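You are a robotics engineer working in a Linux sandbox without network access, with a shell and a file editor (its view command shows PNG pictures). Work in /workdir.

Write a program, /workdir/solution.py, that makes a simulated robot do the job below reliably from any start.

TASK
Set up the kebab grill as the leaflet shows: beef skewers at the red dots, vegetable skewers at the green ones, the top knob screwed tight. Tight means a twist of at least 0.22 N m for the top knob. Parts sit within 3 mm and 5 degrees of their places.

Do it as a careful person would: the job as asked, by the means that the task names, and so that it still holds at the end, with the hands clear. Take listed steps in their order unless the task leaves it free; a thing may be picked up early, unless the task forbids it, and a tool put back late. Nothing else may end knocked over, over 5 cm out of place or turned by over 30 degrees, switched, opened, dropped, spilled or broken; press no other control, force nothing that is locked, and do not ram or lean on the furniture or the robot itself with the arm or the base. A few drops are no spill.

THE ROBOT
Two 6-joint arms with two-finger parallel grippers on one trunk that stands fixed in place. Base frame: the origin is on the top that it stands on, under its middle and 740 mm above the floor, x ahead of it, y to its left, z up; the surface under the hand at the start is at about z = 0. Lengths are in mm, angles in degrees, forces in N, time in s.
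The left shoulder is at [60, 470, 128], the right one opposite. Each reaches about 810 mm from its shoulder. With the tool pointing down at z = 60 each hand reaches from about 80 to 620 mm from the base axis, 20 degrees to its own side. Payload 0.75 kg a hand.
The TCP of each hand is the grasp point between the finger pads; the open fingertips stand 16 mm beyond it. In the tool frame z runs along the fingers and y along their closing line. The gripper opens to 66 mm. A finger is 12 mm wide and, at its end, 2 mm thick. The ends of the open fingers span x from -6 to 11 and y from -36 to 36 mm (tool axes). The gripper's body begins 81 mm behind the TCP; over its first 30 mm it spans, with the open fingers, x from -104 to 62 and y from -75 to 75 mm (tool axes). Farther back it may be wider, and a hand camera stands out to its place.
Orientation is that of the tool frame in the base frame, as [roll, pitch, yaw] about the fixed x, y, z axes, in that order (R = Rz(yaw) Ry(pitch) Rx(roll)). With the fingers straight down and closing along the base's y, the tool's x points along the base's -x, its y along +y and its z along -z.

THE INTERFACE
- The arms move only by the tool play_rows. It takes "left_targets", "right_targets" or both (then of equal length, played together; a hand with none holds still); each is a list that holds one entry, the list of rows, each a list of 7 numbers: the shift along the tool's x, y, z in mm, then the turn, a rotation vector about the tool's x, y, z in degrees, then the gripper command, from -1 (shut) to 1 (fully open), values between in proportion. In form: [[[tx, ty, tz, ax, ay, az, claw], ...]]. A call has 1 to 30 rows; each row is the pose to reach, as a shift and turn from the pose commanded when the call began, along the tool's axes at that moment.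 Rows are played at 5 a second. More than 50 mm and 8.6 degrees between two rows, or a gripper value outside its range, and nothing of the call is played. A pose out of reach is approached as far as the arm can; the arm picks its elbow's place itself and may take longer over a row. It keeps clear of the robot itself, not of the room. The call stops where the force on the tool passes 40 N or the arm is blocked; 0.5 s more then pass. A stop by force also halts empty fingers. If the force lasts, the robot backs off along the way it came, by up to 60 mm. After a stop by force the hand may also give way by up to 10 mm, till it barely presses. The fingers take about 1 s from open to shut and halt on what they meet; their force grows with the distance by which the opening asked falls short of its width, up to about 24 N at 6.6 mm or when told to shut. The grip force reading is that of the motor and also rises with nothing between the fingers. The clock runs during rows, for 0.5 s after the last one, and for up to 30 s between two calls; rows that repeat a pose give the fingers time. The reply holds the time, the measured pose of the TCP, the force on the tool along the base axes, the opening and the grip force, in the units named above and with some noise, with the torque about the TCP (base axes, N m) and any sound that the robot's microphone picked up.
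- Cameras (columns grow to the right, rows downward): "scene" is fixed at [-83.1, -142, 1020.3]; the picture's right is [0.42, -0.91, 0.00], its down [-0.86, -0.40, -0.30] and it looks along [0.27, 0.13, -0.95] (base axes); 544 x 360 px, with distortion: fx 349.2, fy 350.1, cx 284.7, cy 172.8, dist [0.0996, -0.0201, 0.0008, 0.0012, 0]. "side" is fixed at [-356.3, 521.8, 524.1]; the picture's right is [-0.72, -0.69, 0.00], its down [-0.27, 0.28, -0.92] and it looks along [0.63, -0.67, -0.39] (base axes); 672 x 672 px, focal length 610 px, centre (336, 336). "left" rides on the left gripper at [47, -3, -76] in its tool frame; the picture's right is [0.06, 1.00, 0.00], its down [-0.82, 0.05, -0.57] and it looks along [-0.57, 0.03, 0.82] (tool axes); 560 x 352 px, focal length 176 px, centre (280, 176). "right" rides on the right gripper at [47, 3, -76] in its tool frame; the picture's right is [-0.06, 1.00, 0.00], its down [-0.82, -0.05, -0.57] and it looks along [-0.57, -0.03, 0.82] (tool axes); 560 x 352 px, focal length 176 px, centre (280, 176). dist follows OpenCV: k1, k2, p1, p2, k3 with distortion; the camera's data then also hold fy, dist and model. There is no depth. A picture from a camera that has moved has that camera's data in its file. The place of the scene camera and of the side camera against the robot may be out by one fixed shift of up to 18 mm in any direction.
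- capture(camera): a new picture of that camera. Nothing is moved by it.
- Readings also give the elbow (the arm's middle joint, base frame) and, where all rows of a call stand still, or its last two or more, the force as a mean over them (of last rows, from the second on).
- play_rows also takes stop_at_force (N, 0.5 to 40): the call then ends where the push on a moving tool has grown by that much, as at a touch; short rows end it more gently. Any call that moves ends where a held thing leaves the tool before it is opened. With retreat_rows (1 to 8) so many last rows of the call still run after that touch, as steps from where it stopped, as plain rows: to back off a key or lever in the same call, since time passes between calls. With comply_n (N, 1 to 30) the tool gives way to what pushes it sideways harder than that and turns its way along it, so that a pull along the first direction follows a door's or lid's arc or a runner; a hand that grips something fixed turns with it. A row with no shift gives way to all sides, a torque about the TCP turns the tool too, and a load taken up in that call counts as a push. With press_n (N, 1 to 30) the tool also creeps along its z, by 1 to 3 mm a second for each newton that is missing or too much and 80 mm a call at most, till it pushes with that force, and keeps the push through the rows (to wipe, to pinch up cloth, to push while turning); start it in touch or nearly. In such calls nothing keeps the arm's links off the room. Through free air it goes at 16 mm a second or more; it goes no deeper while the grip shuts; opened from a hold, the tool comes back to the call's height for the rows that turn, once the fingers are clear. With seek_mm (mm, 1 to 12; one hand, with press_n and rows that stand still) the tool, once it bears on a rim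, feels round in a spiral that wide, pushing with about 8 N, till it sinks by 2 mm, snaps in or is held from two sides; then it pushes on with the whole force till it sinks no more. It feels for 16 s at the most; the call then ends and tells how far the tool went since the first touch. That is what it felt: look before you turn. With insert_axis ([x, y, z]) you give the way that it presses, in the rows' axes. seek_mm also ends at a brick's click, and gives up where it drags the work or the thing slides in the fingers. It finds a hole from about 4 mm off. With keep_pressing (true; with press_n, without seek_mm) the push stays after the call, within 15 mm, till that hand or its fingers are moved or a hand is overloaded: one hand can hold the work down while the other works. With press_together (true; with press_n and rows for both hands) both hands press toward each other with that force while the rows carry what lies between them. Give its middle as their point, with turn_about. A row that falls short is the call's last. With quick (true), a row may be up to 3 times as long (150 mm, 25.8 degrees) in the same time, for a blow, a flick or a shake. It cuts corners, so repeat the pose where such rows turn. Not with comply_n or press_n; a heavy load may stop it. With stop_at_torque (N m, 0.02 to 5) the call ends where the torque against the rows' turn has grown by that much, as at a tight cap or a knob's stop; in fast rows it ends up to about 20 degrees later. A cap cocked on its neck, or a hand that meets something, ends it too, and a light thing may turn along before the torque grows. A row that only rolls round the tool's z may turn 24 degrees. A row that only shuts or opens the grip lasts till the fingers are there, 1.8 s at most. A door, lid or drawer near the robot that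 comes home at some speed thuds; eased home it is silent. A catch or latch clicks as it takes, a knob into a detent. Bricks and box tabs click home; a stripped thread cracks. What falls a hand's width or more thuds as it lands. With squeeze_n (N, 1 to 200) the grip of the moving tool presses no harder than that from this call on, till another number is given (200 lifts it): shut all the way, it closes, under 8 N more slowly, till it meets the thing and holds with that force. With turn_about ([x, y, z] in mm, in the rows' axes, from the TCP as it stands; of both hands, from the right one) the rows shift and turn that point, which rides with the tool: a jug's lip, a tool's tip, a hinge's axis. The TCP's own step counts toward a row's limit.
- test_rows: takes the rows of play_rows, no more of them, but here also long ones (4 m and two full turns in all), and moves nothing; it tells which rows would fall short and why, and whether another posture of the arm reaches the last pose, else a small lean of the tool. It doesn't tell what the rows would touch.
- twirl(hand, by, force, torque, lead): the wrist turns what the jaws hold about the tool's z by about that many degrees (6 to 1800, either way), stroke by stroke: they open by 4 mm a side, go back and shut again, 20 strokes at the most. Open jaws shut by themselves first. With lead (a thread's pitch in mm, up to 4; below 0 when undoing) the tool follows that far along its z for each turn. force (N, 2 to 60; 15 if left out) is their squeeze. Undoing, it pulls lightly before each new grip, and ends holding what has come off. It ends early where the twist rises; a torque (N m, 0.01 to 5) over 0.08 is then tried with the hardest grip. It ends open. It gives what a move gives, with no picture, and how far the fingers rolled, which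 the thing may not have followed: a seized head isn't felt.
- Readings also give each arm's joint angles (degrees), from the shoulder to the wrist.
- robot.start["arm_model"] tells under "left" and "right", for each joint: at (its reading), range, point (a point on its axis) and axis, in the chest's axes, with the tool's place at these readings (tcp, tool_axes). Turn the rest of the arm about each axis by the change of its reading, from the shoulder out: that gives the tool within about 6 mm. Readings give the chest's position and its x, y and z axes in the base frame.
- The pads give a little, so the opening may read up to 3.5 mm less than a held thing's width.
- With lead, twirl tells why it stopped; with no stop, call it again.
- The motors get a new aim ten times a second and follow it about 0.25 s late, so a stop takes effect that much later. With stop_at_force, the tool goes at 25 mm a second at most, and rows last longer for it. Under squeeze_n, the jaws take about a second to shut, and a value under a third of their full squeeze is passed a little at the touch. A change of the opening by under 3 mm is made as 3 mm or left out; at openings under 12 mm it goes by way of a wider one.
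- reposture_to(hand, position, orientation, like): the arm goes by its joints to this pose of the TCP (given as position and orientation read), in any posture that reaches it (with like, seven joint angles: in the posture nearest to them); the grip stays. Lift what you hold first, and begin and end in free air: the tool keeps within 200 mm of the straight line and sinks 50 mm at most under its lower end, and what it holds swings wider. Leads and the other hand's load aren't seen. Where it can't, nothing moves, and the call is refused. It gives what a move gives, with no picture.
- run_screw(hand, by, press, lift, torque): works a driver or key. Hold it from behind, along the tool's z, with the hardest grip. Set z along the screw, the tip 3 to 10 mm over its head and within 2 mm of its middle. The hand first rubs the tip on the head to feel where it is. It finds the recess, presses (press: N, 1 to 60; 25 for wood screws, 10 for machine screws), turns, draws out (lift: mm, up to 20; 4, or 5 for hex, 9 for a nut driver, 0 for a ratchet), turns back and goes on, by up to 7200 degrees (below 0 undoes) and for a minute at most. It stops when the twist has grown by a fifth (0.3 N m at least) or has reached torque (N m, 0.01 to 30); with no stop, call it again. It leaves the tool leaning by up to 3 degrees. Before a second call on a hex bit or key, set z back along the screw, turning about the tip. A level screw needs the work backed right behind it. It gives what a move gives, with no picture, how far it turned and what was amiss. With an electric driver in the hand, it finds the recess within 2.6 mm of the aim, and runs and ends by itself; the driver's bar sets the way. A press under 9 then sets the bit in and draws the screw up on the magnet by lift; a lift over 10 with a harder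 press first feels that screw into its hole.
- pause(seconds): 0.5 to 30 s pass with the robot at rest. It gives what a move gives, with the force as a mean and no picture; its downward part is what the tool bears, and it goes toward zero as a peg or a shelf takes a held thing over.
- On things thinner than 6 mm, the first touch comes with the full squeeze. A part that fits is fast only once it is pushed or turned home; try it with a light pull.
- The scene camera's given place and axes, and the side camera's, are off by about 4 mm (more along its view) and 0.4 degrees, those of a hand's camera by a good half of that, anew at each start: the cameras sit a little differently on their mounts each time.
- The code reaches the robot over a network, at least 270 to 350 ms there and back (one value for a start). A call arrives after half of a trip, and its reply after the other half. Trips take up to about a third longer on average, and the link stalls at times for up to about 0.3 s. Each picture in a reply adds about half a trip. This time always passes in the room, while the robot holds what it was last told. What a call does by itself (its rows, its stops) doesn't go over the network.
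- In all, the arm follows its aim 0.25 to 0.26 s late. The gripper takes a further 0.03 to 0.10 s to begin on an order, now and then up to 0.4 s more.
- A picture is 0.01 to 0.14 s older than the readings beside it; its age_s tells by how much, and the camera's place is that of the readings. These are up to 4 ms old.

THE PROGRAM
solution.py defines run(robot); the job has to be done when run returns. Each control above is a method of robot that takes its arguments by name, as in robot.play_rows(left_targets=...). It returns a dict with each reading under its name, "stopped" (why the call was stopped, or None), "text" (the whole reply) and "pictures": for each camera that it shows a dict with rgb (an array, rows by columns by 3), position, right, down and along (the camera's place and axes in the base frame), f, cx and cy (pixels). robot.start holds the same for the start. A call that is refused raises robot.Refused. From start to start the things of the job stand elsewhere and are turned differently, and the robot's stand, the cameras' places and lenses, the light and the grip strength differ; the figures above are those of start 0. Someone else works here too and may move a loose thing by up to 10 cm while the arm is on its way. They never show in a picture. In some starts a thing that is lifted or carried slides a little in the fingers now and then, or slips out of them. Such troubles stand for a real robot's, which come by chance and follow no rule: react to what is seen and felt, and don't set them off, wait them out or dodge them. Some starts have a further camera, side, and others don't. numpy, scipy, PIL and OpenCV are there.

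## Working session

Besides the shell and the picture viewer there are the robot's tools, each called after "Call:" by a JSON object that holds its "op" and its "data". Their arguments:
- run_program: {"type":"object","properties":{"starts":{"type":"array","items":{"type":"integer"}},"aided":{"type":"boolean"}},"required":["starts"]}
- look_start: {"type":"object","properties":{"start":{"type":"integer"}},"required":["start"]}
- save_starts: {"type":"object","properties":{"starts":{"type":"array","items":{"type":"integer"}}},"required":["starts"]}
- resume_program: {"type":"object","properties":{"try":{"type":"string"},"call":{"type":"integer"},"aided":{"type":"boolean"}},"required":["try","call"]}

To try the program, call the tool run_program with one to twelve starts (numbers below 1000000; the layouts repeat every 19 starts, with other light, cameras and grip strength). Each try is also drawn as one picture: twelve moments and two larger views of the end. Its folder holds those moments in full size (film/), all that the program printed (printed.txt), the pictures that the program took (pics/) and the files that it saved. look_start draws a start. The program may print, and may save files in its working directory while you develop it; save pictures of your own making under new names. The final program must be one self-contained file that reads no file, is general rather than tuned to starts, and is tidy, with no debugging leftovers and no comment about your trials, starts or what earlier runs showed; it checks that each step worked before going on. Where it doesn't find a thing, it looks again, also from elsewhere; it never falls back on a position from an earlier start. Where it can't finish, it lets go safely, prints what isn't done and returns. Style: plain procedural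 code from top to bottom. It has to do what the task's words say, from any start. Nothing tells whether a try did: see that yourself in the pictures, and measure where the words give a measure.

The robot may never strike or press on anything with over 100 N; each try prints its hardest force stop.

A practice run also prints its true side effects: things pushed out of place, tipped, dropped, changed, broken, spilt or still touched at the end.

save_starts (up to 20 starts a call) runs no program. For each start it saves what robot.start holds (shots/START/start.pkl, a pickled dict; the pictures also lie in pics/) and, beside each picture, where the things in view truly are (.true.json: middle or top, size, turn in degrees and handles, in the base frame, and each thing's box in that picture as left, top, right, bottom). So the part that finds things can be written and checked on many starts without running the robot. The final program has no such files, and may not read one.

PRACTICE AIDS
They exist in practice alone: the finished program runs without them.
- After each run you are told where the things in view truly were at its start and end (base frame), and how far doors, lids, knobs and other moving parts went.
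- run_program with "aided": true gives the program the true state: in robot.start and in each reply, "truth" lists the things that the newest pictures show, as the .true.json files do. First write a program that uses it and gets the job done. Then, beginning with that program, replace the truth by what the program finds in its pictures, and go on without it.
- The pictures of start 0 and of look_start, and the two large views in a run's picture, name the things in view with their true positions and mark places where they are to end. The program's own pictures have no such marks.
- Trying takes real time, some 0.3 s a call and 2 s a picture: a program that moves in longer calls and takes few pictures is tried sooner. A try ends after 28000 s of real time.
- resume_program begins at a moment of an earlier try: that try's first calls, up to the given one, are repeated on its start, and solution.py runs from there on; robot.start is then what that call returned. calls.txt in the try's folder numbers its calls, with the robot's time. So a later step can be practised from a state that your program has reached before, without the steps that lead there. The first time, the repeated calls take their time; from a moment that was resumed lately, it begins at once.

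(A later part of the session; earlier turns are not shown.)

```bash
cd /workdir; cat src/a_kin.py src/b_plan.py
```

```text
import numpy as np
import cv2
from scipy import ndimage
from scipy.optimize import least_squares
from scipy.spatial.transform import Rotation

# ---------------------------------------------------------------- geometry and kinematics

HANDS = ("left", "right")
OTHER = {"left": "right", "right": "left"}
SHOULDER = {"left": np.array([60.0, 470.0, 128.0]), "right": np.array([60.0, -470.0, 128.0])}
UPPER, BEND, FORE, TOOL = 305.85, np.radians(11.227), 300.0, 199.7
JOINT_LOW = np.radians([-168, -85, 27, -168, 14, -170.0])
JOINT_HIGH = np.radians([168, 66, 143, 168, 121, 170.0])
UP = np.array([0.0, 0.0, 1.0])
rad, deg, norm = np.radians, np.degrees, np.linalg.norm


def turn(axis, a):
    """Rotations by the angles a about coordinate axis 0, 1 or 2."""
    a = np.asarray(a, float)
    i, j = (axis + 1) % 3, (axis + 2) % 3
    R = np.zeros(a.shape + (3, 3))
    R[..., axis, axis] = 1
    R[..., i, i] = R[..., j, j] = np.cos(a)
    R[..., j, i] = np.sin(a)
    R[..., i, j] = -np.sin(a)
    return R


def frame(p=(0, 0, 0), R=np.eye(3)):
    p = np.asarray(p, float)
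    T = np.zeros(np.broadcast_shapes(p.shape[:-1], R.shape[:-2]) + (4, 4))
    T[..., :3, :3], T[..., :3, 3], T[..., 3, 3] = R, p, 1
    return T


def inv(T):
    return np.linalg.inv(T)


def apply(T, P):
    return np.asarray(P, float) @ np.swapaxes(T[..., :3, :3], -1, -2) + (T[:3, 3] if T.ndim == 2 else T[:, None, :3, 3])


def rotvec(R):
    return Rotation.from_matrix(R).as_rotvec()


def nudge(x):
    """Frame from a shift and a rotation vector."""
    return frame(x[:3], cv2.Rodrigues(np.array(x[3:6], float))[0])


def wrap(a, period=2 * np.pi):
    return (a + period / 2) % period - period / 2


def unit(v):
    return v / np.maximum(norm(v, axis=-1, keepdims=True), 1e-9)


def polar(r, a, z=0.0):
    return np.stack(np.broadcast_arrays(r * np.cos(a), r * np.sin(a), z), -1).astype(float)


def bearing(v):
    return np.arctan2(v[..., 1], v[..., 0])


def chain(h, q):
    """Elbow and wrist places and the rotations of upper arm, forearm, wrist and tool."""
    q = np.asarray(q, float)
    R1 = turn(2, q[..., 0]) @ turn(1, q[..., 1])
    R2 = R1 @ turn(1, q[..., 2]) @ turn(2, q[..., 3])
    R3 = R2 @ turn(1, q[..., 4])
    elbow = SHOULDER[h] + UPPER * (R1 @ np.array([np.sin(BEND), 0, np.cos(BEND)]))
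    return elbow, elbow + FORE * R2[..., 2], R1, R2, R3, R3 @ turn(2, q[..., 5])


def fk(h, q):
    _, wrist, _, _, _, R = chain(h, q)
    return frame(wrist + TOOL * R[..., 2], R)


def ik(h, T):
    """Elbow-up joint angles for tool poses; out of reach the elbow comes out straight."""
    w = T[..., :3, 3] - TOOL * T[..., :3, 2] - SHOULDER[h]
    c = np.clip(((w * w).sum(-1) - UPPER ** 2 - FORE ** 2) / (2 * UPPER * FORE), -1, 1)
    e = np.arccos(c)
    s = np.arctan2(np.hypot(w[..., 0], w[..., 1]), w[..., 2]) - np.arctan2(FORE * np.sin(e), UPPER + FORE * c)
    M = np.swapaxes(turn(2, bearing(w)) @ turn(1, s + e), -1, -2) @ T[..., :3, :3]
    return np.stack([bearing(w), s - BEND, e + BEND, np.arctan2(M[..., 1, 2], M[..., 0, 2]),
                     np.arccos(np.clip(M[..., 2, 2], -1, 1)), np.arctan2(M[..., 2, 1], -M[..., 2, 0])], -1)


def jacobian(h, q, point=None):
    elbow, wrist, R1, R2, R3, R = chain(h, q)
    point = wrist + TOOL * R[:, 2] if point is None else point
    axes = np.array([UP, R1[:, 1], R1[:, 1], R2[:, 2], R2[:, 1], R3[:, 2]])
    at = np.array([SHOULDER[h], SHOULDER[h], elbow, wrist, wrist, wrist])
    return np.vstack([np.cross(axes, point - at).T, axes.T])


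def tool_axes(azimuth, tilt, roll=0.0):
    """Tool pointing down with its tip swung toward the azimuth; at roll 0 its camera hangs underneath."""
    return turn(2, azimuth) @ turn(1, np.pi - np.asarray(tilt)) @ turn(2, roll)


def read_pose(reply, h):
    return frame(reply[h + "_position"], Rotation.from_euler("xyz", reply[h + "_orientation"], degrees=True).as_matrix())


# ---------------------------------------------------------------- clearance and path planning

arms = {h: {} for h in HANDS}
posts = {}      # name -> upright cylinders as rows of x, y, radius, foot, top
slabs = {}      # name -> (frame, half sizes) of a box
dice = np.random.default_rng(0)

BODY = np.array([[x, y, -86, 16] for x in (-10, 10) for y in np.linspace(-61, 61, 8)]
                + [[53, 0, -82, 11], [35, 0, -86, 6], [24, 0, -97, 9], [-14, 0, -117, 30], [-26, 0, -96, 16],
                   [0, 0, -160, 42], [0, 0, -200, 42], [-55, 0, -124, 16]]
                + [[x, y, z, 19] for x, z in ((-80, -122), (-96, -113)) for y in (-10, 10)], float)
LEVERS = np.array([500, 500, 400, 150, 220, 100.0])


def hand_balls(opening):
    """Balls (x, y, z, radius) that fill the fingers and the gripper, in the tool frame."""
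    rows = []
    for z in (15, 11, 6, 0, -8, -17, -28, -40, -50, -64):
        grow = min(16 - z, 62) * 24 / 62
        r = 1 + grow / 2
        wide = max((6 + grow if z > -60 else 22) - r, 0)
        rows += [[x, s * (opening / 2 + r), z, r] for x in (-wide, 0, wide) for s in (-1, 1)]
    return np.vstack([rows, BODY])


def arm_balls(h, q, balls):
    """Centres and radii of the balls of the hand and the two links, for rows of joint angles."""
    elbow, wrist, _, _, _, R = chain(h, q)
    hand = apply(frame(wrist + TOOL * R[..., 2], R), balls[:, :3])
    t = np.linspace(0, 1, 8)[None, :-1, None]
    fore = elbow[:, None] + t * (wrist - elbow)[:, None]
    upper = elbow[:, None] + t[:, 1:6] * (SHOULDER[h] - elbow)[:, None]
    return np.concatenate([hand, fore, upper], 1), np.r_[balls[:, 3], 55, 48, 32, 30, 30, 38, 42, np.full(5, 48)]


def arm_posts(h, q=None):
    """The arm without its load, as upright cylinders."""
    C, radii = arm_balls(h, (arms[h]["q"] if q is None else q)[None], hand_balls(arms[h]["opening"]))
    return np.c_[C[0, :, :2], radii, C[0, :, 2] - radii, C[0, :, 2] + radii]


def gap_to_posts(C, radii, rows):
    dr = np.hypot(C[..., 0, None] - rows[:, 0], C[..., 1, None] - rows[:, 1]) - rows[:, 2]
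    dz = np.maximum(rows[:, 3] - C[..., 2, None], C[..., 2, None] - rows[:, 4])
    d = np.hypot(np.maximum(dr, 0), np.maximum(dz, 0)) + np.minimum(np.maximum(dr, dz), 0)
    return (d.min(-1) - radii).min(-1)


def joint_room(h, q):
    """How many degrees the joints are from the ends of their ranges, and the wrist from the waist's axis."""
    read = q - arms[h]["offset"]
    out = UPPER * np.sin(q[..., 1] + BEND) + FORE * np.sin(q[..., 1] + q[..., 2])
    return np.minimum(deg(np.minimum(read - JOINT_LOW, JOINT_HIGH - read).min(-1)), (out - 65) / 5)


def clearance(h, q, balls=None, skip=(), give=0.0):
    """Least gap between the arm with its load and all else, for rows of joint angles; -99 outside the joints' ranges."""
    q = np.atleast_2d(q)
    gap = np.full(len(q), -99.0)
    ok = joint_room(h, q) >= -give
    if not ok.any():
        return gap
    if balls is None:
        balls = np.vstack([hand_balls(arms[h]["opening"]), arms[h]["load"]])
    C, radii = arm_balls(h, q[ok], balls)
    C = C.astype(np.float32)
    n = len(balls)
    least = (C[..., 2] - radii).min(1)
    rows = np.array([r for name, group in posts.items() if name not in skip for r in group], np.float32)
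    least = np.minimum(least, gap_to_posts(C, radii, rows))
    least = np.minimum(least, gap_to_posts(C[:, :n], radii[:n], np.array(
        [[*SHOULDER[h][:2], 108, 0, 20], [*SHOULDER[h][:2], 70, 0, 175]], np.float32)))
    for name, (T, half) in slabs.items():
        if name not in skip:
            d = np.abs((C - T[:3, 3].astype(np.float32)) @ T[:3, :3].astype(np.float32)) - half
            least = np.minimum(least, (norm(np.maximum(d, 0), axis=-1) + np.minimum(d.max(-1), 0) - radii).min(1))
    big = np.flatnonzero(radii[:n] > 8)
    own = norm(C[:, big, None] - C[:, None, [n + 1, n + 2, n + 3, n + 4, n + 7, n + 8, n + 9, n + 10]], axis=-1)
    least = np.minimum(least, 5 * (own - radii[big, None] - 30).min((1, 2)))
    mate = OTHER[h]
    if mate not in skip:
        D, sizes = arm_balls(mate, arms[mate]["q"][None], np.vstack([hand_balls(arms[mate]["opening"]), arms[mate]["load"]]))
        D, sizes = D[0, sizes > 4].astype(np.float32), sizes[sizes > 4]
        square = (C * C).sum(-1)[..., None] + (D * D).sum(-1) - 2 * C @ D.T
        least = np.minimum(least, ((np.sqrt(np.maximum(square, 0)) - sizes).min(-1) - radii).min(1) - 15)
    gap[ok] = least
    return gap


def find_path(h, start, goal, joints_of, weights, low, high, margin=20.0):
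    """Joint angles along a clear path between two configurations, or None."""
    ends = np.array([start, goal])
    give = max(0.1 - joint_room(h, joints_of(ends)[0]), 0)
    slack = np.minimum(clearance(h, joints_of(ends), give=give), margin) - 1.5
    if slack[1] < -20:
        return None

    def between(a, b, step=12.0):
        return np.linspace(a, b, int(norm((b - a) * weights) / step) + 2)

    def clear(a, b, ease=1.0):
        c = between(a, b)
        q = joints_of(c)
        if np.abs(np.diff(q, axis=0)).max() > 0.5:
            return False
        need = np.minimum((slack + 0.15 * norm((c[:, None] - ends) * weights, axis=-1)).min(1), ease * margin)
        return all((clearance(h, q[k::4], give=give) >= need[k::4]).all() for k in (2, 0, 1, 3) if k < len(q))

    route = [start, goal] if clear(start, goal) else None
    trees = [[(start, -1)], [(goal, -1)]]
    for n in range(0 if route else 800):
        tree, mate, ease = trees[n % 2], trees[1 - n % 2], np.clip(1.15 - n / 1000, 0.65, 1)
        aim = dice.uniform(low, high)
        if n % 3:
            aim = np.clip(ends[0] + dice.uniform() * (ends[1] - ends[0]) + dice.normal(0, 130, len(aim)) / weights, low, high)
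        i = int(np.argmin([norm((c - aim) * weights) for c, _ in tree]))
        aim = tree[i][0] + (aim - tree[i][0]) * min(1, dice.uniform(50, 220) / norm((aim - tree[i][0]) * weights))
        if not clear(tree[i][0], aim, ease):
            continue
        tree.append((aim, i))
        j = int(np.argmin([norm((c - aim) * weights) for c, _ in mate]))
        if clear(aim, mate[j][0], ease):
            halves = []
            for t, k in ((tree, len(tree) - 1), (mate, j)):
                halves.append([])
                while k >= 0:
                    halves[-1].append(t[k][0])
                    k = t[k][1]
            route = halves[n % 2][::-1] + halves[1 - n % 2]
            break
    if route is None:
        return None
    for _ in range(30 if len(route) > 2 else 0):
        i, j = sorted(dice.choice(len(route) - 1, 2, replace=False))
        a = route[i] + dice.uniform() * (route[i + 1] - route[i])
        b = route[j] + dice.uniform() * (route[j + 1] - route[j])
        if clear(a, b):
            route = route[:i + 1] + [a, b] + route[j + 1:]
    return joints_of(np.vstack([start] + [between(a, b, 5.0)[1:] for a, b in zip(route, route[1:])]))


def free_path(h, q, margin=20.0):
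    return find_path(h, arms[h]["q"], q, lambda c: c, LEVERS, JOINT_LOW, JOINT_HIGH, margin)


def level_path(h, T, margin=20.0):
    """A path on which the tool turns about the vertical alone, so that its load stays upright."""
    now = fk(h, arms[h]["q"])
    spin = T[:3, :3] @ now[:3, :3].T
    angle = np.arctan2(spin[1, 0] - spin[0, 1], spin[0, 0] + spin[1, 1])
    lean = rotvec(turn(2, -angle) @ spin)
    for total in (angle, angle - np.sign(angle) * 2 * np.pi):
        start, goal = np.r_[now[:3, 3], 0, 0], np.r_[T[:3, 3], total, 1]

        def joints_of(c):
            return ik(h, frame(c[:, :3], turn(2, c[:, 3]) @ Rotation.from_rotvec(c[:, 4:] * lean).as_matrix() @ now[:3, :3]))

        low = np.r_[np.minimum(start, goal)[:3] - [200, 200, 20], min(total, 0) - 1, 0]
        high = np.r_[np.maximum(start, goal)[:3] + [200, 200, 220], max(total, 0) + 1, 1]
        path = find_path(h, start, goal, joints_of, np.array([1, 1, 1, 170, 1 + 200 * norm(lean)]), low, high, margin)
        if path is not None:
            return path
    return None
```

```bash
cd /workdir; cat src/c_see.py src/d_move.py
```

```text
# ---------------------------------------------------------------- pictures and edge fitting

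RED, LIGHT, COOL = np.array([1.0, -1, 0]), np.array([0.3, 0.4, 0.3]), np.array([-1.0, 0, 1])


def make_view(picture):
    u, _, vt = np.linalg.svd(np.array([picture["right"], picture["down"], picture["along"]], float).T)
    rgb = np.asarray(picture["rgb"], np.float32)
    return {"rgb": rgb, "T": frame(picture["position"], u @ vt), "dist": picture.get("dist"),
            "f": np.array([picture["f"], picture.get("fy", picture["f"])]),
            "c": np.array([picture["cx"], picture["cy"]]) - 0.5, "open": np.ones(rgb.shape[:2], np.float32)}


def project(view, P, T=None):
    T = view["T"] if T is None else T
    C = (np.asarray(P, float) - T[:3, 3]) @ T[:3, :3]
    n = np.clip(C[..., :2] / np.maximum(C[..., 2:], 1e-3), -30, 30)
    if view["dist"] is not None:
        k1, k2, p1, p2, k3 = view["dist"]
        x, y = n[..., 0], n[..., 1]
        r = np.minimum(x * x + y * y, 1.9)
        g = 1 + r * (k1 + r * (k2 + r * k3))
        n = np.stack([x * g + 2 * p1 * x * y + p2 * (r + 2 * x * x), y * g + p1 * (r + 2 * y * y) + 2 * p2 * x * y], -1)
    return n * view["f"] + view["c"]


def sample(image, uv):
    flat = uv.reshape(-1, 2).astype(np.float32)
    padded = np.concatenate([flat, np.zeros((1024 - len(flat) % 1024, 2), np.float32)]).reshape(-1, 1024, 2)
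    values = cv2.remap(image, padded, None, cv2.INTER_LINEAR, borderMode=cv2.BORDER_CONSTANT)
    return values.reshape((-1,) + image.shape[2:])[:len(flat)].reshape(uv.shape[:-1] + image.shape[2:])


def cover(view, P, grow=2, T=None):
    """Marks what lies behind the convex hull of the points as unseen."""
    hull = cv2.convexHull(np.round(project(view, P, T)).astype(np.int32))
    cv2.fillConvexPoly(view["open"], hull, 0)
    cv2.polylines(view["open"], [hull], True, 0, 2 * grow + 1)


def cover_fingers(view, mount, opening):
    for s in (-1, 1):
        rings = [[[x, s * (opening / 2 + y), z] for x in (-w, w) for y in (0, t)]
                 for z, w, t in ((16, 6, 2), (-46, 30, 26), (-66, 22, 26))]
        cover(view, rings[0] + rings[1], 4, mount)
        cover(view, rings[1] + rings[2], 8, mount)


def unblocked(eye, P, rows):
    """Whether the sight lines to the points miss the upright cylinders."""
    rows = np.asarray(rows, float).reshape(-1, 5)
    d, o = (P - eye)[:, None], eye[:2] - rows[:, :2]
    a, b = (d[..., :2] ** 2).sum(-1) + 1e-9, (d[..., :2] * o).sum(-1)
    square = b * b - a * ((o * o).sum(-1) - rows[:, 2] ** 2)
    root, dz = np.sqrt(np.maximum(square, 0)), np.where(np.abs(d[..., 2]) < 1e-6, 1e-6, d[..., 2])
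    t0, t1 = (rows[:, 3] - eye[2]) / dz, (rows[:, 4] - eye[2]) / dz
    enter = np.maximum(np.maximum((-b - root) / a, np.minimum(t0, t1)), 0)
    leave = np.minimum(np.minimum((-b + root) / a, np.maximum(t0, t1)), 1)
    return ~((square > 0) & ((leave - enter) * norm(d, axis=-1) > 1.5)).any(1)


def ring(r, z, n, colour=None, at=(0, 0), side=0, eye=None):
    """Edge points of a level circle as rows of place, tangent, outward direction and the colour that falls outward."""
    a = (np.arange(n) + 0.5) * 2 * np.pi / n
    rows = np.hstack([polar(r, a, z) + [at[0], at[1], 0], polar(1, a + np.pi / 2), polar(1, a),
                      np.tile(np.zeros(3) if colour is None else colour, (n, 1))])
    return rows[side * ((eye - rows[:, :3]) * rows[:, 6:9]).sum(1) > 0] if side else rows


def flanks(r, z0, z1, n, eye, colour=None, at=(0, 0)):
    """Edge points on the two outlines of an upright cylinder, as seen from the eye."""
    d = eye[:2] - at
    n = n if norm(d) > 1.1 * r else 0
    a = np.repeat(bearing(d) + np.array([-1, 1]) * np.arccos(min(r / norm(d), 1)), n)
    return np.hstack([polar(r, a, np.tile(np.linspace(z0, z1, n), 2)) + [at[0], at[1], 0], np.tile(UP, (2 * n, 1)), polar(1, a),
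                      np.tile(np.zeros(3) if colour is None else colour, (2 * n, 1))])


def edge_profiles(view, T, edges, reach):
    """Picture places, outward normals and edge strength along these normals; T is the camera in the edges' frame."""
    uv, ahead, outside = project(view, edges[:, :3] + 0.2 * np.stack([0 * edges[:, :3], edges[:, 3:6], edges[:, 6:9]]), T)
    along = unit(ahead - uv)
    normal = along[:, ::-1] * [1, -1]
    normal *= np.where(((outside - uv) * normal).sum(1) < 0, -1, 1)[:, None]
    steps = np.arange(-reach - 1, reach + 1.1, 0.5)
    line = uv[:, None] + steps[:, None] * normal[:, None]
    profile = sum(sample(view["rgb"], line + k * along[:, None]) for k in (-0.8, 0, 0.8)) / 3
    fall = profile[:, :-2] - profile[:, 2:]
    strength = np.where(edges[:, 9:].any(1)[:, None], (fall * edges[:, None, 9:]).sum(-1), norm(fall, axis=-1) / 1.7)
    return uv, normal, strength * (ndimage.minimum_filter1d(sample(view["open"], line), 5)[:, 1:-1] > 0.99)


def find_edges(view, T, edges, reach, least=3.0):
    """The edges that were found, where they are in the picture, their normals and weights."""
    uv, normal, strength = edge_profiles(view, T, edges, reach)
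    steps = np.arange(-reach - 0.5, reach + 0.6, 0.5)
    mid, low, high = strength[:, 1:-1], strength[:, :-2], strength[:, 2:]
    peaks = np.where((mid >= low) & (mid > high) & (low != 0) & (high != 0), mid, 0)
    k = np.argmax(peaks * np.exp(-0.5 * (steps[1:-1] / (0.7 * reach)) ** 2), 1)
    i = np.arange(len(k))
    offset = steps[1:-1][k] + 0.25 * (low - high)[i, k] / np.minimum((low + high - 2 * mid)[i, k], -1e-6)
    good = peaks[i, k] > least
    return edges[good], (uv + offset[:, None] * normal)[good], normal[good], np.minimum(peaks[i, k] / (4 * least), 1)[good]


def fit(shots, x0, spread, reaches=(3, 2, 1.5, 1.5), noise=0.35):
    """Fits x so that model edges meet those of the pictures.

    A shot is a view, a function of x that gives the camera in the model's frame, and a function of that camera
    that gives the edges. Returns x, its information matrix, the share of the edges in view that agree, and how many are in view."""
    x, spread = np.array(x0, float), np.array(spread, float)
    for reach in reaches:
        found, total = [], 0
        for view, camera, model in shots:
            edges = model(camera(x))
            edges = edges[sample(view["open"], project(view, edges[:, :3], camera(x))) > 0.99]
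            total += len(edges)
            if len(edges):
                found.append((view, camera) + find_edges(view, camera(x), edges, reach))
        if sum(len(f[2]) for f in found) < 6:
            return x, np.zeros((len(x), len(x))), 0.0, total
        weight = np.concatenate([f[5] for f in found])

        def miss(x):
            return np.concatenate([((project(v, e[:, :3], camera(x)) - uv) * n).sum(1) for v, camera, e, uv, n, _ in found])

        r = miss(x)
        J = np.stack([(miss(x + step) - r) * 100 for step in np.diag(spread / 100)], 1)
        u = np.zeros(len(x))
        for _ in range(6):
            w = weight / (1 + ((r + J @ u) / (0.3 * reach)) ** 2) ** 2 / noise ** 2
            H = (J.T * w) @ J
            u = -np.linalg.solve(H + np.eye(len(x)), J.T @ (w * r) + (x - x0) / spread)
        x = x + u * spread
    return x, H / np.outer(spread, spread), (np.abs(miss(x)) < 0.7).sum() / total, total


def best_shift(view, T, edges, reach):
    """The shift of the picture, in pixels, at which it shows most of the edges, and how well it shows them."""
    edges = edges[sample(view["open"], project(view, edges[:, :3], T)) > 0.99]
    if len(edges) < 6:
        return np.zeros(2), 0.0
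    uv, normal, _ = edge_profiles(view, T, edges, 0)
    smooth = cv2.GaussianBlur(view["rgb"], (0, 0), 1.2)
    slope = np.stack([cv2.Sobel(smooth, -1, 1, 0), cv2.Sobel(smooth, -1, 0, 1)], -1) / -8
    slope = np.pad(slope * view["open"][..., None, None], ((reach, reach), (reach, reach), (0, 0), (0, 0)))
    score = np.zeros((2 * reach + 1, 2 * reach + 1))
    for (u, v), n, colour in zip(np.round(uv).astype(int), normal, edges[:, 9:]):
        fall = slope[v:v + 2 * reach + 1, u:u + 2 * reach + 1] @ n
        s = np.maximum(fall @ colour, 0) if colour.any() else norm(fall, axis=-1) / 1.7
        score += s / (s + 6)
    return np.array(np.unravel_index(np.argmax(score), score.shape))[::-1] - reach, score.max() / len(edges)


def swing(view, T, point, shift):
    """The small turn of the camera that moves the point by that shift in the picture."""
    uv = project(view, point, T)
    a, b = (unit(np.r_[(p - view["c"]) / view["f"], 1]) for p in (uv, uv + shift))
    return np.cross(b, a)
# ---------------------------------------------------------------- moving

bot = {}
FULL, NOTHING = 66.0, np.zeros((0, 4))
PARK = {"left": rad([10, -45, 105, 0, 95, 0]), "right": rad([-10, -45, 105, 0, 95, 0])}
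GIVE = rad([0, 0.18, 0.19, 0.85, 0.55, 0])
STICK = rad([0.25, 0.22, 0.42, 0.15, 0.08, 0.25])


def trouble(why):
    raise RuntimeError(why)


def note_reply(reply):
    bot["reply"] = reply
    for h, arm in arms.items():
        arm["q"] = ik(h, read_pose(reply, h)) + arm["offset"]
        arm["T"] = fk(h, arm["q"])
        arm["opening"] = reply[h + "_opening"]


def call(name, **arguments):
    try:
        reply = getattr(bot["robot"], name)(**arguments)
    except bot["robot"].Refused as why:
        trouble("a call was refused: %s" % why)
    note_reply(reply)
    return reply


def weight_torques(h, q):
    elbow, wrist, _, _, _, R = chain(h, q)
    masses = ((0.8, 0.35 * SHOULDER[h] + 0.65 * elbow, 2), (0.32, 0.67 * elbow + 0.33 * wrist, 3),
              (0.41, 0.15 * elbow + 0.85 * wrist, 4), (0.67, wrist + 98 * R[:, 2] - 8 * R[:, 0], 6))
    return sum(-0.00981 * m * jacobian(h, q, p)[2] * (np.arange(6) < n) for m, p, n in masses)


def motor_aim(h, q):
    """What the motors must be told for the joints to get to q, against sag and friction."""
    arm = arms[h]
    arm["way"] = np.clip(arm["way"] + (q - arm["goal"]) / rad(0.12), -1, 1)
    arm["goal"] = q
    load = weight_torques(h, q)
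    return q - arm["offset"] - GIVE * load + arm["way"] * (STICK + [0, rad(0.065) * abs(load[1]), 0, 0, 0, 0]) + arm["trim"]


def play(h, qs, opening=None, **options):
    """Plays joint angles as rows; the grip goes to the opening, or stays. True if a stop that was asked for ended it."""
    arm = arms[h]
    arm["grip"] = arm["grip"] if opening is None else float(np.clip(2 * opening / FULL - 1, -1, 1))
    poses = fk(h, np.array([motor_aim(h, q) for q in qs]))
    steps = inv(arm["told"]) @ poses
    rows = np.c_[steps[:, :3, 3], deg(rotvec(steps[:, :3, :3])), np.full(len(steps), arm["grip"])]
    reply = call("play_rows", **{h + "_targets": [rows.tolist()]}, **options)
    arm["told"] = poses[-1]
    if reply["stopped"]:
        forget_aim(h)
        if not options or "left the tool" in reply["stopped"]:
            trouble("a move was " + reply["stopped"])
    return bool(reply["stopped"])


def forget_aim(h):
    """After a stop the motors' aim is known only roughly."""
    arm = arms[h]
    arm.update(goal=arm["q"], way=np.zeros(6), trim=np.zeros(6), sure=False)
    arm["told"] = fk(h, motor_aim(h, arm["q"]))


def renew_aim(h):
    """Gives the motors a known aim where the arm stands, which must be in free air."""
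    forget_aim(h)
    T = arms[h]["told"]
    call("reposture_to", hand=h, position=T[:3, 3].tolist(),
         orientation=Rotation.from_matrix(T[:3, :3]).as_euler("xyz", degrees=True).tolist())
    arms[h]["sure"] = True


def follow(h, path, pace=1.0, **options):
    """Moves along rows of joint angles, with soft starts and stops."""
    T = fk(h, path)
    cost = np.maximum.reduce([norm(np.diff(T[:, :3, 3], axis=0), axis=1) / 33, np.abs(np.diff(path, axis=0)).max(1) / rad(8),
                              norm(rotvec(np.swapaxes(T[:-1, :3, :3], 1, 2) @ T[1:, :3, :3]), axis=1) / rad(6.2)])
    s = np.r_[0, np.cumsum(cost / pace + 1e-9)]
    calls = int(np.ceil(s[-1] / 25))
    for i in range(calls):
        length = s[-1] / calls
        n = int(np.ceil(length)) + (2 if length > 1.5 else 0)
        w = np.minimum(np.minimum(np.arange(n), np.arange(n)[::-1]) + 1, 3)
        t = (i + np.cumsum(w) / w.sum()) * length
        if play(h, np.stack([np.interp(t, s, path[:, j]) for j in range(6)], 1), **options):
            return True
    return False


def line(h, A, B, step=4.0):
    """Joint angles along the straight way between two tool poses."""
    spin = rotvec(B[:3, :3] @ A[:3, :3].T)
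    t = np.linspace(0, 1, int(max(norm(B[:3, 3] - A[:3, 3]), 150 * norm(spin)) / step) + 2)[:, None]
    return ik(h, frame(A[:3, 3] + t * (B[:3, 3] - A[:3, 3]), Rotation.from_rotvec(t * spin).as_matrix() @ A[:3, :3]))


def glide(h, T, pace=0.4):
    follow(h, line(h, fk(h, arms[h]["goal"]), T), pace)


def raised(T, dz):
    return frame([0, 0, dz]) @ T


def miss_at(h, point):
    """How far a point of the tool is from where it was sent."""
    return apply(fk(h, arms[h]["goal"]), point) - apply(arms[h]["T"], point)


def trim_wrist(h, point, gain=0.7):
    """Has the next rows cancel the level miss of a point of the tool, mostly by the wrist, whose joints stick least."""
    arm = arms[h]
    ease = np.array([0.12, 0.05, 0.05, 1, 1, 0.3])
    J = jacobian(h, arm["q"], apply(arm["T"], point))
    J = np.vstack([J[:2], 0.1 * J[2:3], 25 * J[3:]]) * ease
    arm["trim"] = arm["trim"] + gain * ease * np.linalg.solve(J.T @ J + 400 * np.eye(6), J[:2].T @ miss_at(h, point)[:2])


def settle(h, point=(0, 0, 0), within=1.0, tries=5):
    """Repeats the aim with corrections till a point of the tool is where it was sent."""
    arm = arms[h]
    for _ in range(tries):
        miss, lag = miss_at(h, point), arm["goal"] - arm["q"]
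        if norm(miss) > 12 or norm(miss[:2]) < within and abs(miss[2]) < 2.5:
            break
        far = np.abs(lag) > rad(0.25)
        if far.any() and (norm(miss[:2]) > 3 or abs(miss[2]) > 2.5):
            arm["trim"] = np.clip(arm["trim"] + 0.6 * lag * far * (arm["way"] * np.sign(lag) > 0.5), -0.015, 0.015)
            arm["way"] = np.where(far, np.sign(lag), arm["way"])
        else:
            trim_wrist(h, point)
        play(h, [arm["goal"]])


def travel(h, q, margin=20.0, level=False):
    """Moves to the joint angles on a clear path; False if there is none."""
    arm = arms[h]
    if not arm["sure"] or norm(miss_at(h, (0, 0, 0))) > 10:
        renew_aim(h)
    path = level_path(h, fk(h, q), margin) if level else free_path(h, q, margin)
    if path is None:
        return False
    arm["trim"] = np.zeros(6)
    follow(h, path, 0.7 if len(arm["load"]) else 1.0)
    return True


def set_grip(h, opening, rows=1):
    play(h, [arms[h]["goal"]] * rows, opening)


def park(h):
    if np.abs(arms[h]["goal"] - PARK[h]).max() > 0.02 and not (travel(h, PARK[h], 25) or travel(h, PARK[h], 12)):
        trouble("the %s arm has no clear way back" % h)


def look(camera):
    """A new picture with the poses of both hands; in that of a hand its fingers are marked as unseen."""
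    view = make_view(bot["robot"].capture(camera=camera)["pictures"][camera])
    view["tools"] = {h: arms[h]["T"] for h in HANDS}
    if camera == "scene":
        view["T"] = bot["scene shift"] @ view["T"]
    else:
        arm = arms[camera]
        view.update(hand=camera, read=ik(camera, view["T"] @ inv(arm["given mount"])))
        place_view(view)
        cover_fingers(view, arm["mount"], arm["opening"])
    return view


def place_view(view):
    arm = arms[view["hand"]]
    view["tool"] = fk(view["hand"], view["read"] + arm["offset"])
    view["T"] = view["tool"] @ arm["mount"]


def viewpoints(h, target, eyes, dip=14.0):
    """Joint angles that put the hand's camera at the eyes, rolled at random, with the target that far above the picture's middle."""
    ahead = unit(target - eyes)
    R = turn(2, bearing(ahead)) @ turn(1, np.arccos(ahead[:, 2])) @ turn(2, dice.uniform(-np.pi, np.pi, len(eyes))) @ turn(0, rad(-dip))
    return ik(h, frame(eyes, R) @ inv(arms[h]["mount"]))


def peer(h, P, walls, distances, rises, liking=lambda way: 1.0):
    """Takes the hand to where its camera sees the points past the walls, and gives its picture; None if it finds no such place."""
    arm, middle, n = arms[h], P.mean(0), 4000
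    far, rise = dice.uniform(*distances, n), rad(dice.uniform(*rises, n))
    ways = polar(np.cos(rise), dice.uniform(-np.pi, np.pi, n), np.sin(rise))
    qs = viewpoints(h, middle, middle + far[:, None] * ways, dice.uniform(-25, 20, n))
    keep = np.flatnonzero(joint_room(h, qs) > 3)[:900]
    qs, far, ways, blank = qs[keep], far[keep], ways[keep], arm["blank"]
    cameras, walls = fk(h, qs) @ arm["mount"], np.vstack([walls, arm_posts(OTHER[h])])
    seen = sample(blank["open"], project(blank, apply(inv(cameras), P), np.eye(4))) > 0.99
    seen = np.array([(row & unblocked(T[:3, 3], P, walls)).mean() for row, T in zip(seen, cameras)])
    worth = seen ** 4 * liking(ways) / far / (1 + 0.05 * np.abs(qs - arm["q"]).sum(1))
    if arm["opening"] < FULL - 4 and clearance(h, arm["q"], hand_balls(FULL))[0] > 5:
        set_grip(h, FULL)
    best = np.argsort(-worth)
    gaps = np.concatenate([clearance(h, qs[some]) for some in np.array_split(best, 5)])
    for k in best[(seen[best] > 0.6) & (gaps > 22)][:3]:
        if travel(h, qs[k]):
            log("peer", h, seen[k], far[k], ways[k], float(np.mean(liking(ways[k:k + 1]))))
            return look(h)
    return None


def wake(robot):
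    bot.update({"robot": robot, "scene shift": np.eye(4), "busy": None})
    cv2.setNumThreads(1)
    for h, arm in arms.items():
        blank = make_view(robot.start["pictures"][h])
        mount = inv(read_pose(robot.start, h)) @ blank["T"]
        cover_fingers(blank, mount, FULL - 6)
        blank["open"] = cv2.erode(blank["open"], np.ones((15, 15)), borderValue=0)
        del blank["rgb"]
        arm.update({"blank": blank, "given mount": mount, "mount": mount, "offset": np.zeros(6), "load": NOTHING, "grip": 1.0})
    note_reply(robot.start)
    for h in HANDS:
        forget_aim(h)
```

```bash
cd /workdir; cat src/e_cal.py src/f_parts.py
```

```text
# ---------------------------------------------------------------- the base, and setting the arms right against it

PLATE, RIM, DOTS, PEGS, POST_TOP, STUD_TOP = 45.0, 101.0, 93.9, 60.0, 220.0, 254.0
grill = {"T": np.eye(4), "on": {"post": [[0, 0, 12, 0, POST_TOP]]}}


def base_edges(T, dots=True):
    eye = T[:3, 3]
    edges = [ring(RIM + 0.2, PLATE, 90, LIGHT, side=1, eye=eye), ring(RIM - 0.3, PLATE, 90, 0.7 * COOL + 0.6 * LIGHT, side=-1, eye=eye)]
    if len(grill["on"]) == 1:
        edges += [flanks(12, 60, 205, 12, eye), ring(12, PLATE, 16, side=1, eye=eye)]
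    if dots:
        edges += [ring(5.4, PLATE, 14, RED * (1.5 if k % 2 else -1.5), polar(DOTS, k * np.pi / 3)) for k in range(6)]
    edges = np.vstack(edges)
    return edges[unblocked(eye, edges[:, :3], np.vstack(list(grill["on"].values())) - [0, 0, 0.2, 0, 0])]


def dot_angle(view, T):
    """How far the green dots are turned from the base's x axis."""
    a = rad(np.arange(360))
    uv = project(view, polar(np.array([[DOTS - 2], [DOTS], [DOTS + 2]]), a, PLATE), T)
    seen = sample(view["open"], uv) > 0.99
    red = sample(view["rgb"], uv) @ RED
    red = np.clip((red - np.median(red[seen] if seen.any() else 0)) * seen, -25, 25).sum(0).reshape(3, 120).sum(0)
    return wrap(rad(np.argmax(ndimage.uniform_filter1d(np.roll(red, 60) - red, 6, mode="wrap"))), rad(120))


def sight_base(view, guess, rough):
    """The camera's pose against the base and how sure it is, from one picture; None if the base isn't seen."""
    start, middle, best = inv(guess) @ view["T"], np.array([0, 0, PLATE]), (0.55, None)
    spread = [15, 15, 15, 0.08, 0.08, 0.08]
    for roll in rad([0, -4, 4, -8, 8] if rough else [0]):
        T = start
        if rough:
            T = T @ nudge(np.r_[0, 0, 0, roll * unit(apply(inv(T), middle))])
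            T = T @ nudge(np.r_[0, 0, 0, swing(view, T, middle, best_shift(view, T, base_edges(T, False), 36)[0])])
            T = T @ nudge(fit([(view, lambda x: T @ nudge(x), lambda C: base_edges(C, False))], np.zeros(6), spread, (8, 6, 4, 3, 2))[0])
            T = frame(R=turn(2, -dot_angle(view, T))) @ T
        x, H, share, _ = fit([(view, lambda x: T @ nudge(x), base_edges)], np.zeros(6), spread)
        if share > best[0]:
            doubt = 2 * np.linalg.inv(H + np.diag(np.power(spread, -2.0))) + np.diag([0.09] * 3 + [2e-6] * 3)
            best = (share, (T @ nudge(x), np.linalg.inv(np.linalg.cholesky(doubt))))
        if share > 0.75:
            break
    return best[1]


def correct_arm(h, offset, mount):
    arms[h].update(goal=arms[h]["goal"] + offset - arms[h]["offset"], offset=offset, mount=mount)
    note_reply(bot["reply"])


def solve_arms(views, guess):
    """Joint offsets, camera mounts and the base's place that fit all sights of the base; returns the misfit of each."""
    spread = np.r_[25, 25, 3, 2.0, np.tile(np.r_[rad([1.5, 0.5, 0.6, 3, 3, 3]), 2, 2, 2, rad([0.25] * 3)], 2)]

    def unpack(u):
        x = u * spread
        return guess @ nudge(np.r_[x[:3], 0, 0, x[3]]), {
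            h: (p[:6], arms[h]["given mount"] @ nudge(p[6:])) for h, p in zip(HANDS, x[4:].reshape(2, 12))}

    def misfit(u):
        B, own = unpack(u)
        E = np.array([inv(B @ v["sight"][0]) @ fk(v["hand"], v["read"] + own[v["hand"]][0]) @ own[v["hand"]][1] for v in views])
        return np.einsum("kij,kj->ki", np.array([v["sight"][1] for v in views]), np.c_[E[:, :3, 3], rotvec(E[:, :3, :3])])

    u = least_squares(lambda u: np.r_[misfit(u).ravel(), u], np.zeros(28), max_nfev=8).x
    u = least_squares(lambda u: np.r_[misfit(u).ravel(), u], u, loss="soft_l1", f_scale=2, max_nfev=12).x
    grill["T"], own = unpack(u)
    for h in HANDS:
        correct_arm(h, *own[h])
    for view in views:
        place_view(view)
    return np.sqrt((misfit(u) ** 2).mean(1))


def mark_base(room=0.0):
    rows = np.array([[0, 0, 103, 0, PLATE], [0, 0, 4, 0, STUD_TOP]] + [[*polar(PEGS, k * np.pi / 3)[:2], 4, 0, PLATE + 13] for k in range(6)], float)
    for name, group in [("base", rows), *grill["on"].items()]:
        group = np.array(group, float)
        posts[name] = np.c_[apply(grill["T"], group[:, :3] * [1, 1, 0])[:, :2], group[:, 2] + room, group[:, 3:] + grill["T"][2, 3]]


def calibrate(count=7):
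    """Looks at the base from many sides with both hands, to learn where the hands truly are; None if the base doesn't stay put."""
    views, guess = [], grill["T"]
    for h in HANDS:
        taken, misses = [], 0
        while len(taken) < count and misses < 4:
            sure = len(taken) >= 3
            middle = apply(grill["T"], [0, 0, PLATE + 25])
            qs = viewpoints(h, middle, middle + polar(dice.uniform(50, 230, 400), dice.uniform(-np.pi, np.pi, 400), dice.uniform(130 if sure else 230, 330, 400)))
            qs = qs[clearance(h, qs) > (28 if sure else 36)]
            novelty = norm((qs[:, None] - np.array(taken or [arms[h]["q"]])) * [2, 1.5, 1.5, 1, 1.5, 0.5], axis=-1).min(1)
            misses += 1
            if not len(qs) or not travel(h, qs[np.argmax(novelty) if taken else np.argmin(novelty)], 24 if sure else 30):
                continue
            view = look(h)
            view["sight"] = sight_base(view, grill["T"], True)
            if view["sight"] is None:
                continue
            off = norm((view["T"] @ inv(view["sight"][0]))[:3, 3] - grill["T"][:3, 3])
            log("sight", h, off)
            if off > (90, 70, 45, 30)[min(len(taken), 3)]:
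                break
            misses -= 1
            taken.append(arms[h]["q"])
            views.append(view)
            solve_arms(views, guess)
            mark_base(0 if len(views) > 2 else 15)
        park(h)
        at = spot_base(add_shades(look("scene")))
        if len(taken) < 5 or at is None or norm((at - guess[:3, 3])[:2]) > 8:
            return None
    for view in views:
        view["sight"] = sight_base(view, grill["T"], False) or view["sight"]
    misfit = solve_arms(views, guess)
    log("misfit", misfit)
    mark_base()
    return views if np.median(misfit) < 3 else None


# ---------------------------------------------------------------- the parts and how they look

SKEWERS = ("beef skewer", "vegetable skewer")
SHAPES = {"collar": [[28, 0, 10], [20, 0, 20]], "guard": [[23, 0, 164]], "cup": [[26, 0, 13], [10, 0, 42]],
          "star": [[73, 0, 4], [13, 0, 16]], "knob": [[17, 0, 22]], **{k: [[2, 0, 30], [19, 30, 150], [5, 150, 190]] for k in SKEWERS}}
PIECES = {SKEWERS[0]: ((40, 62), (69, 91), (98, 120), (127, 149)), SKEWERS[1]: ((40, 58), (76, 99), (116, 140))}
IN_RACK = 12.0
parts = []


def outline(edges, eye):
    """The edges that lie on the outline of a convex body."""
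    normal = unit(np.cross(edges[:, 3:6], edges[:, :3] - eye))
    normal *= np.where((normal * edges[:, 6:9]).sum(1) < 0, -1, 1)[:, None]
    return edges[((normal @ edges[:, :3].T).max(1) - (normal * edges[:, :3]).sum(1)) < 0.15]


def part_edges(kind, T):
    """The edges of a part that a camera at T in its frame can see."""
    eye, solid = T[:3, 3], [[0, 0, 0.1, 0, 0.1]]
    above = eye[2] > 13 + 0.4 * norm(eye[:2])
    if kind == "collar":
        edges = [ring(27.9, 10.7, 48), ring(18.1, 21, 32), ring(12.3, 21, 28), ring(28, -0.5, 48, side=int(above), eye=eye),
                 ring(12.3, 0, 28), flanks(28, 2, 8, 3, eye), flanks(20.2, 12, 17, 4, eye)]
        solid = [[0, 0, 19, 0.1, 19], [0, 0, 27, 1, 10]]
    elif kind == "guard":
        edges = [flanks(22.4, 152, 162, 4, eye), flanks(22.5, 4, 145, 18, eye)]
        edges += [ring(22.5, z, 36, side=1, eye=eye) for z in (0, 13.5, 56.5, 104, 150.5)]
        if eye[2] > 164 + 0.2 * norm(eye[:2]):
            edges += [ring(22.4, 164, 44), ring(20.8, 164, 44)] + [ring(22.2, z, 36, side=-1, eye=eye) for z in (60, 108.2)]
        else:
            edges += [ring(22.5, z, 36, side=1, eye=eye) for z in (60, 107.5, 164)]
    elif kind == "cup":
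        edges = [ring(26.2, 13.5, 44), ring(9.2, 42, 28), ring(4.8, 42, 20), flanks(10, 15, 38, 5 if above else 9, eye)]
        edges += [ring(24.6, 13.5, 52), ring(20.4, 2.6, 44, side=-1, eye=eye)] if above else [ring(21.5, 0, 40), ring(3.7, 0, 14)]
        solid = [[0, 0, 9, 0.5, 41]] + [[0, 0, 20.5, 0.5, 13], [0, 0, 23.5, 7, 13]] * (not above)
    elif kind == "star":
        edges = [ring(12.7, 16, 24), ring(4.6, 16, 12)]
        for a in np.arange(6) * np.pi / 3:
            edges += [ring(12.2, 3.4, 12, at=polar(PEGS, a)[:2]), ring(9.2, 3.4, 12, at=polar(PEGS, a)[:2])]
            edges += [[np.r_[polar(r, a, 3.6) + polar(3.7, a + s), polar(1, a), polar(1, a + s), 0, 0, 0]]
                      for r in (20, 28, 36, 44) for s in (-np.pi / 2, np.pi / 2)]
        solid = [[0, 0, 12, 0, 15]]
    elif kind == "knob":
        hull = [ring(r, z, 50, -LIGHT) for r, z in ((13.2, 21.4), (16.3, 15.8), (16.3, 6.1), (8, 0))]
        edges = [outline(np.vstack(hull + [flanks(16.3, 8, 14, 3, eye, -LIGHT)]), eye)]
        edges += [ring(13.2, 21.4, 40)] if above else [ring(4, 0, 16), ring(8, 0, 16)] if eye[2] < -40 else []
    else:
        colour = RED if kind == SKEWERS[0] else -RED
        hull = [ring(r, z, 24, colour) for r, z in ((2, 190), (4.7, 183.5), (4.7, 156.5), (3.4, 154.5))]
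        edges = [outline(np.vstack(hull + [flanks(4.7, 159, 181, 8, eye, colour)]), eye)]
    edges = np.vstack(edges)
    return edges[unblocked(eye, edges[:, :3], solid)]


def edge_scores(view, edges, poses):
    """How well the picture shows the edges, for each of their poses against the camera."""
    if "slope" not in view:
        smooth = cv2.GaussianBlur(view["rgb"], (0, 0), 1.0)
        view["slope"] = [cv2.Sobel(smooth, -1, *d) / -8 for d in ((1, 0), (0, 1))]
    edges, scores = np.float32(edges), []
    coloured = edges[:, 9:].any(1)
    for T in np.array_split(np.float32(poses), 1 + len(poses) * len(edges) // 30000):
        (x, y, z), tangent, outward = (np.moveaxis(T[:, :3, :3] @ edges[:, k:k + 3].T + (k == 0) * T[:, :3, 3:], 1, 0) for k in (0, 3, 6))
        x, y = x / np.maximum(z, 1), y / np.maximum(z, 1)
        ax, ay = tangent[0] - x * tangent[2], tangent[1] - y * tangent[2]
        scale = np.copysign(1 / (np.hypot(ax, ay) + 1e-6), (outward[0] - x * outward[2]) * ay - (outward[1] - y * outward[2]) * ax)
        ax, ay = (ax * scale)[..., None], (ay * scale)[..., None]
        uv = np.stack([x, y], -1) * np.float32(view["f"]) + np.float32(view["c"])
        gx, gy = (sample(g, uv) for g in view["slope"])
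        fall, stray = gx * ay - gy * ax, gx * ax + gy * ay
        size, noise, tint = (np.einsum("...i,...i", a, b) for a, b in ((fall, fall), (stray, stray), (fall, edges[:, 9:])))
        s = np.where(coloured, tint, np.sqrt(size) / 1.7) - np.sqrt(noise) / 1.7
        seen = sample(view["open"], uv) > 0.99
        scores.append((seen * s / (np.abs(s) + 2)).sum(1) / np.maximum(seen.sum(1), 0.6 * len(edges) + 1))
    return np.concatenate(scores)


def walls_round(T):
    """The upright cylinders that may hide a part at this pose."""
    rows = np.vstack([group for group in posts.values()]).astype(float)
    return rows[(norm(rows[:, :2] - T[:2, 3], axis=1) > 25) & (rows[:, 4] > T[2, 3] + 3)]


def best_fit(views, model, poses, score, cost, middle, spread, tries):
    """Refines the best-scoring poses of a part about a point of its axis; returns the winner and the share of its edges that agree."""
    probes = apply(poses, middle * UP + 25 * np.vstack([np.eye(3), -np.eye(3)]))
    apart = norm(probes[0].mean(0) - views[0]["T"][:3, 3]) / 55
    score, best = score - cost, (0.0, poses[np.argmin(cost)], 0.0)
    for _ in range(tries):
        k = np.argmax(score)
        pivot, doubt = spread(poses[k])
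        P = frame(probes[k].mean(0), pivot)
        rest = inv(poses[k]) @ P
        shots = [(v, lambda u, v=v: rest @ inv(P @ nudge(u)) @ v["T"], lambda C, v=v: model(v, C)) for v in views]
        u, _, share, count = fit(shots, np.zeros(6), doubt)
        if share * count >= 12 and share - 2 * cost[k] > best[0]:
            best = share - 2 * cost[k], P @ nudge(u) @ inv(rest), share
        score[norm(probes - probes[k], axis=-1).max(1) < apart] = -9
    return best[1:]


def upright(T):
    return T[2, 2] > 0.99


def shifted(T, reach, step):
    """The pose moved to each point of a level grid."""
    shifts = np.arange(-(reach // step), reach // step + 1) * step
    return frame(np.stack(np.meshgrid(shifts, shifts, 0.0), -1).reshape(-1, 3) + T[:3, 3], T[:3, :3])


def locate(views, kind, starts, reach, rise=0.2, tries=4, lean=1e-4):
    """Looks for a part within reach of one or more supposed poses; returns its pose and the share of its edges that agree."""
    starts, middle = starts.reshape(-1, 4, 4), 172 if kind in SKEWERS else SHAPES[kind][-1][2] / 2
    if kind == "star":
        starts = (starts[:, None] @ frame(R=turn(2, rad(np.arange(-30, 30, 3) if reach > 9 else np.arange(-14, 15, 2))))).reshape(-1, 4, 4)
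    walls = walls_round(starts[0])

    def model(view, C):
        edges = part_edges(kind, C)
        return edges[unblocked(view["T"][:3, 3], apply(view["T"] @ inv(C), edges[:, :3]), walls)]

    def spread(T):
        tilt = lean if upright(T) else 0.01 if kind in SKEWERS else 0.04
        return np.eye(3), [3, 3, rise if upright(T) else 2, tilt, tilt, 1e-4 if upright(T) and kind != "star" else 0.06]

    step = min(norm(v["T"][:3, 3] - apply(starts[0], [0, 0, SHAPES[kind][-1][2]])) for v in views) / 100
    poses = np.array([shifted(T, reach, step) for T in starts])
    score = [np.mean([edge_scores(v, model(v, inv(T) @ v["T"]), inv(v["T"]) @ grid) for v in views], 0) for T, grid in zip(starts, poses)]
    cost = 0.014 / max(reach, 14) * norm(poses[..., :3, 3] - starts[:, None, :3, 3], axis=-1)
    return best_fit(views, model, poses.reshape(-1, 4, 4), np.ravel(score), cost.ravel(), middle, spread, tries)


def food_scores(view, kind, poses):
    """How well the red or green pieces in the picture suit a skewer at each of the poses."""
    u, z = np.meshgrid(np.arange(-20, 21, 2.5), np.arange(28, 150, 2.5))
    inside = np.any([(z > a) & (z < b) for a, b in PIECES[kind]], 0)
    weight = (np.where(inside, np.cos(u * np.pi / 25), -0.6 * (np.abs(u) < 11)) * (175 - z)).ravel()
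    image, scores = np.dstack([food_map(view, kind), view["open"]]), []
    for T in np.array_split(poses, 1 + len(poses) // 200):
        food, seen = np.moveaxis(sample(image, beside(view, T, u, z)), -1, 0)
        scores.append(food @ weight / np.maximum(seen @ np.maximum(weight, 0), 0.4 * np.maximum(weight, 0).sum()))
    return np.concatenate(scores)


def food_map(view, kind):
    r, g, b = np.moveaxis(np.log(view["rgb"] + 6), -1, 0)
    tint = np.minimum(r - g, r - 2 * g + b) if kind == SKEWERS[0] else 1.5 * np.minimum(g - r, g - b)
    return np.clip((tint - 0.15) / 0.3, 0, 1) * view["open"]


def beside(view, poses, u, z):
    """Picture places of points beside the axes of the poses, in planes that face the camera."""
    axis = poses[:, None, :3, 2]
    side = unit(np.cross(axis, view["T"][:3, 3] - poses[:, None, :3, 3]))
    return project(view, poses[:, None, :3, 3] + u.reshape(-1, 1) * side + z.reshape(-1, 1) * axis)


def rod_scores(view, poses):
    """How well the bare end of a skewer stands out at each of the poses."""
    u, z = np.meshgrid([-2.8, 0, 2.8], np.arange(6, 32, 1.5))
    left, rod, right = np.moveaxis(sample(view["rgb"], beside(view, poses, u, z)).reshape(len(poses), -1, 3, 3), 2, 0)
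    return norm(np.median(2 * rod - left - right, 1), axis=-1) - norm(np.median(left - right, 1), axis=-1)


def part_balls(kind):
    """Balls (x, y, z, radius) that fill a part."""
    rows = []
    for r, foot, top in SHAPES[kind]:
        size = min(r, max((top - foot) / 2, 4))
        heights = np.linspace(foot + size, top - size, min(int((top - foot) / size), 7)) if top - foot > 2.5 * size else [(foot + top) / 2]
        n = min(int(np.ceil(2 * np.pi * (r - size) / size)), 18)
        rows += [[*p, size] for z in heights for p in polar(r - size, np.linspace(0, 2 * np.pi, max(n, 1), endpoint=False), z)]
    return np.array(rows)


def mark_part(part):
    T = part["T"]
    if upright(T):
        posts[part["name"]] = np.array([[*T[:2, 3], r, T[2, 3] + foot, T[2, 3] + top] for r, foot, top in SHAPES[part["kind"]]])
    else:
        balls = part_balls(part["kind"])
        posts[part["name"]] = np.array([[x, y, r, z - r, z + r] for (x, y, z), r in zip(apply(T, balls[:, :3]), balls[:, 3])])


def add_part(kind, T):
    name = "%s %d" % (kind, 1 + sum(p["kind"] == kind for p in parts))
    parts.append({"kind": kind, "name": name, "T": T, "placed": False, "touches": 0})
    mark_part(parts[-1])
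    return parts[-1]
```

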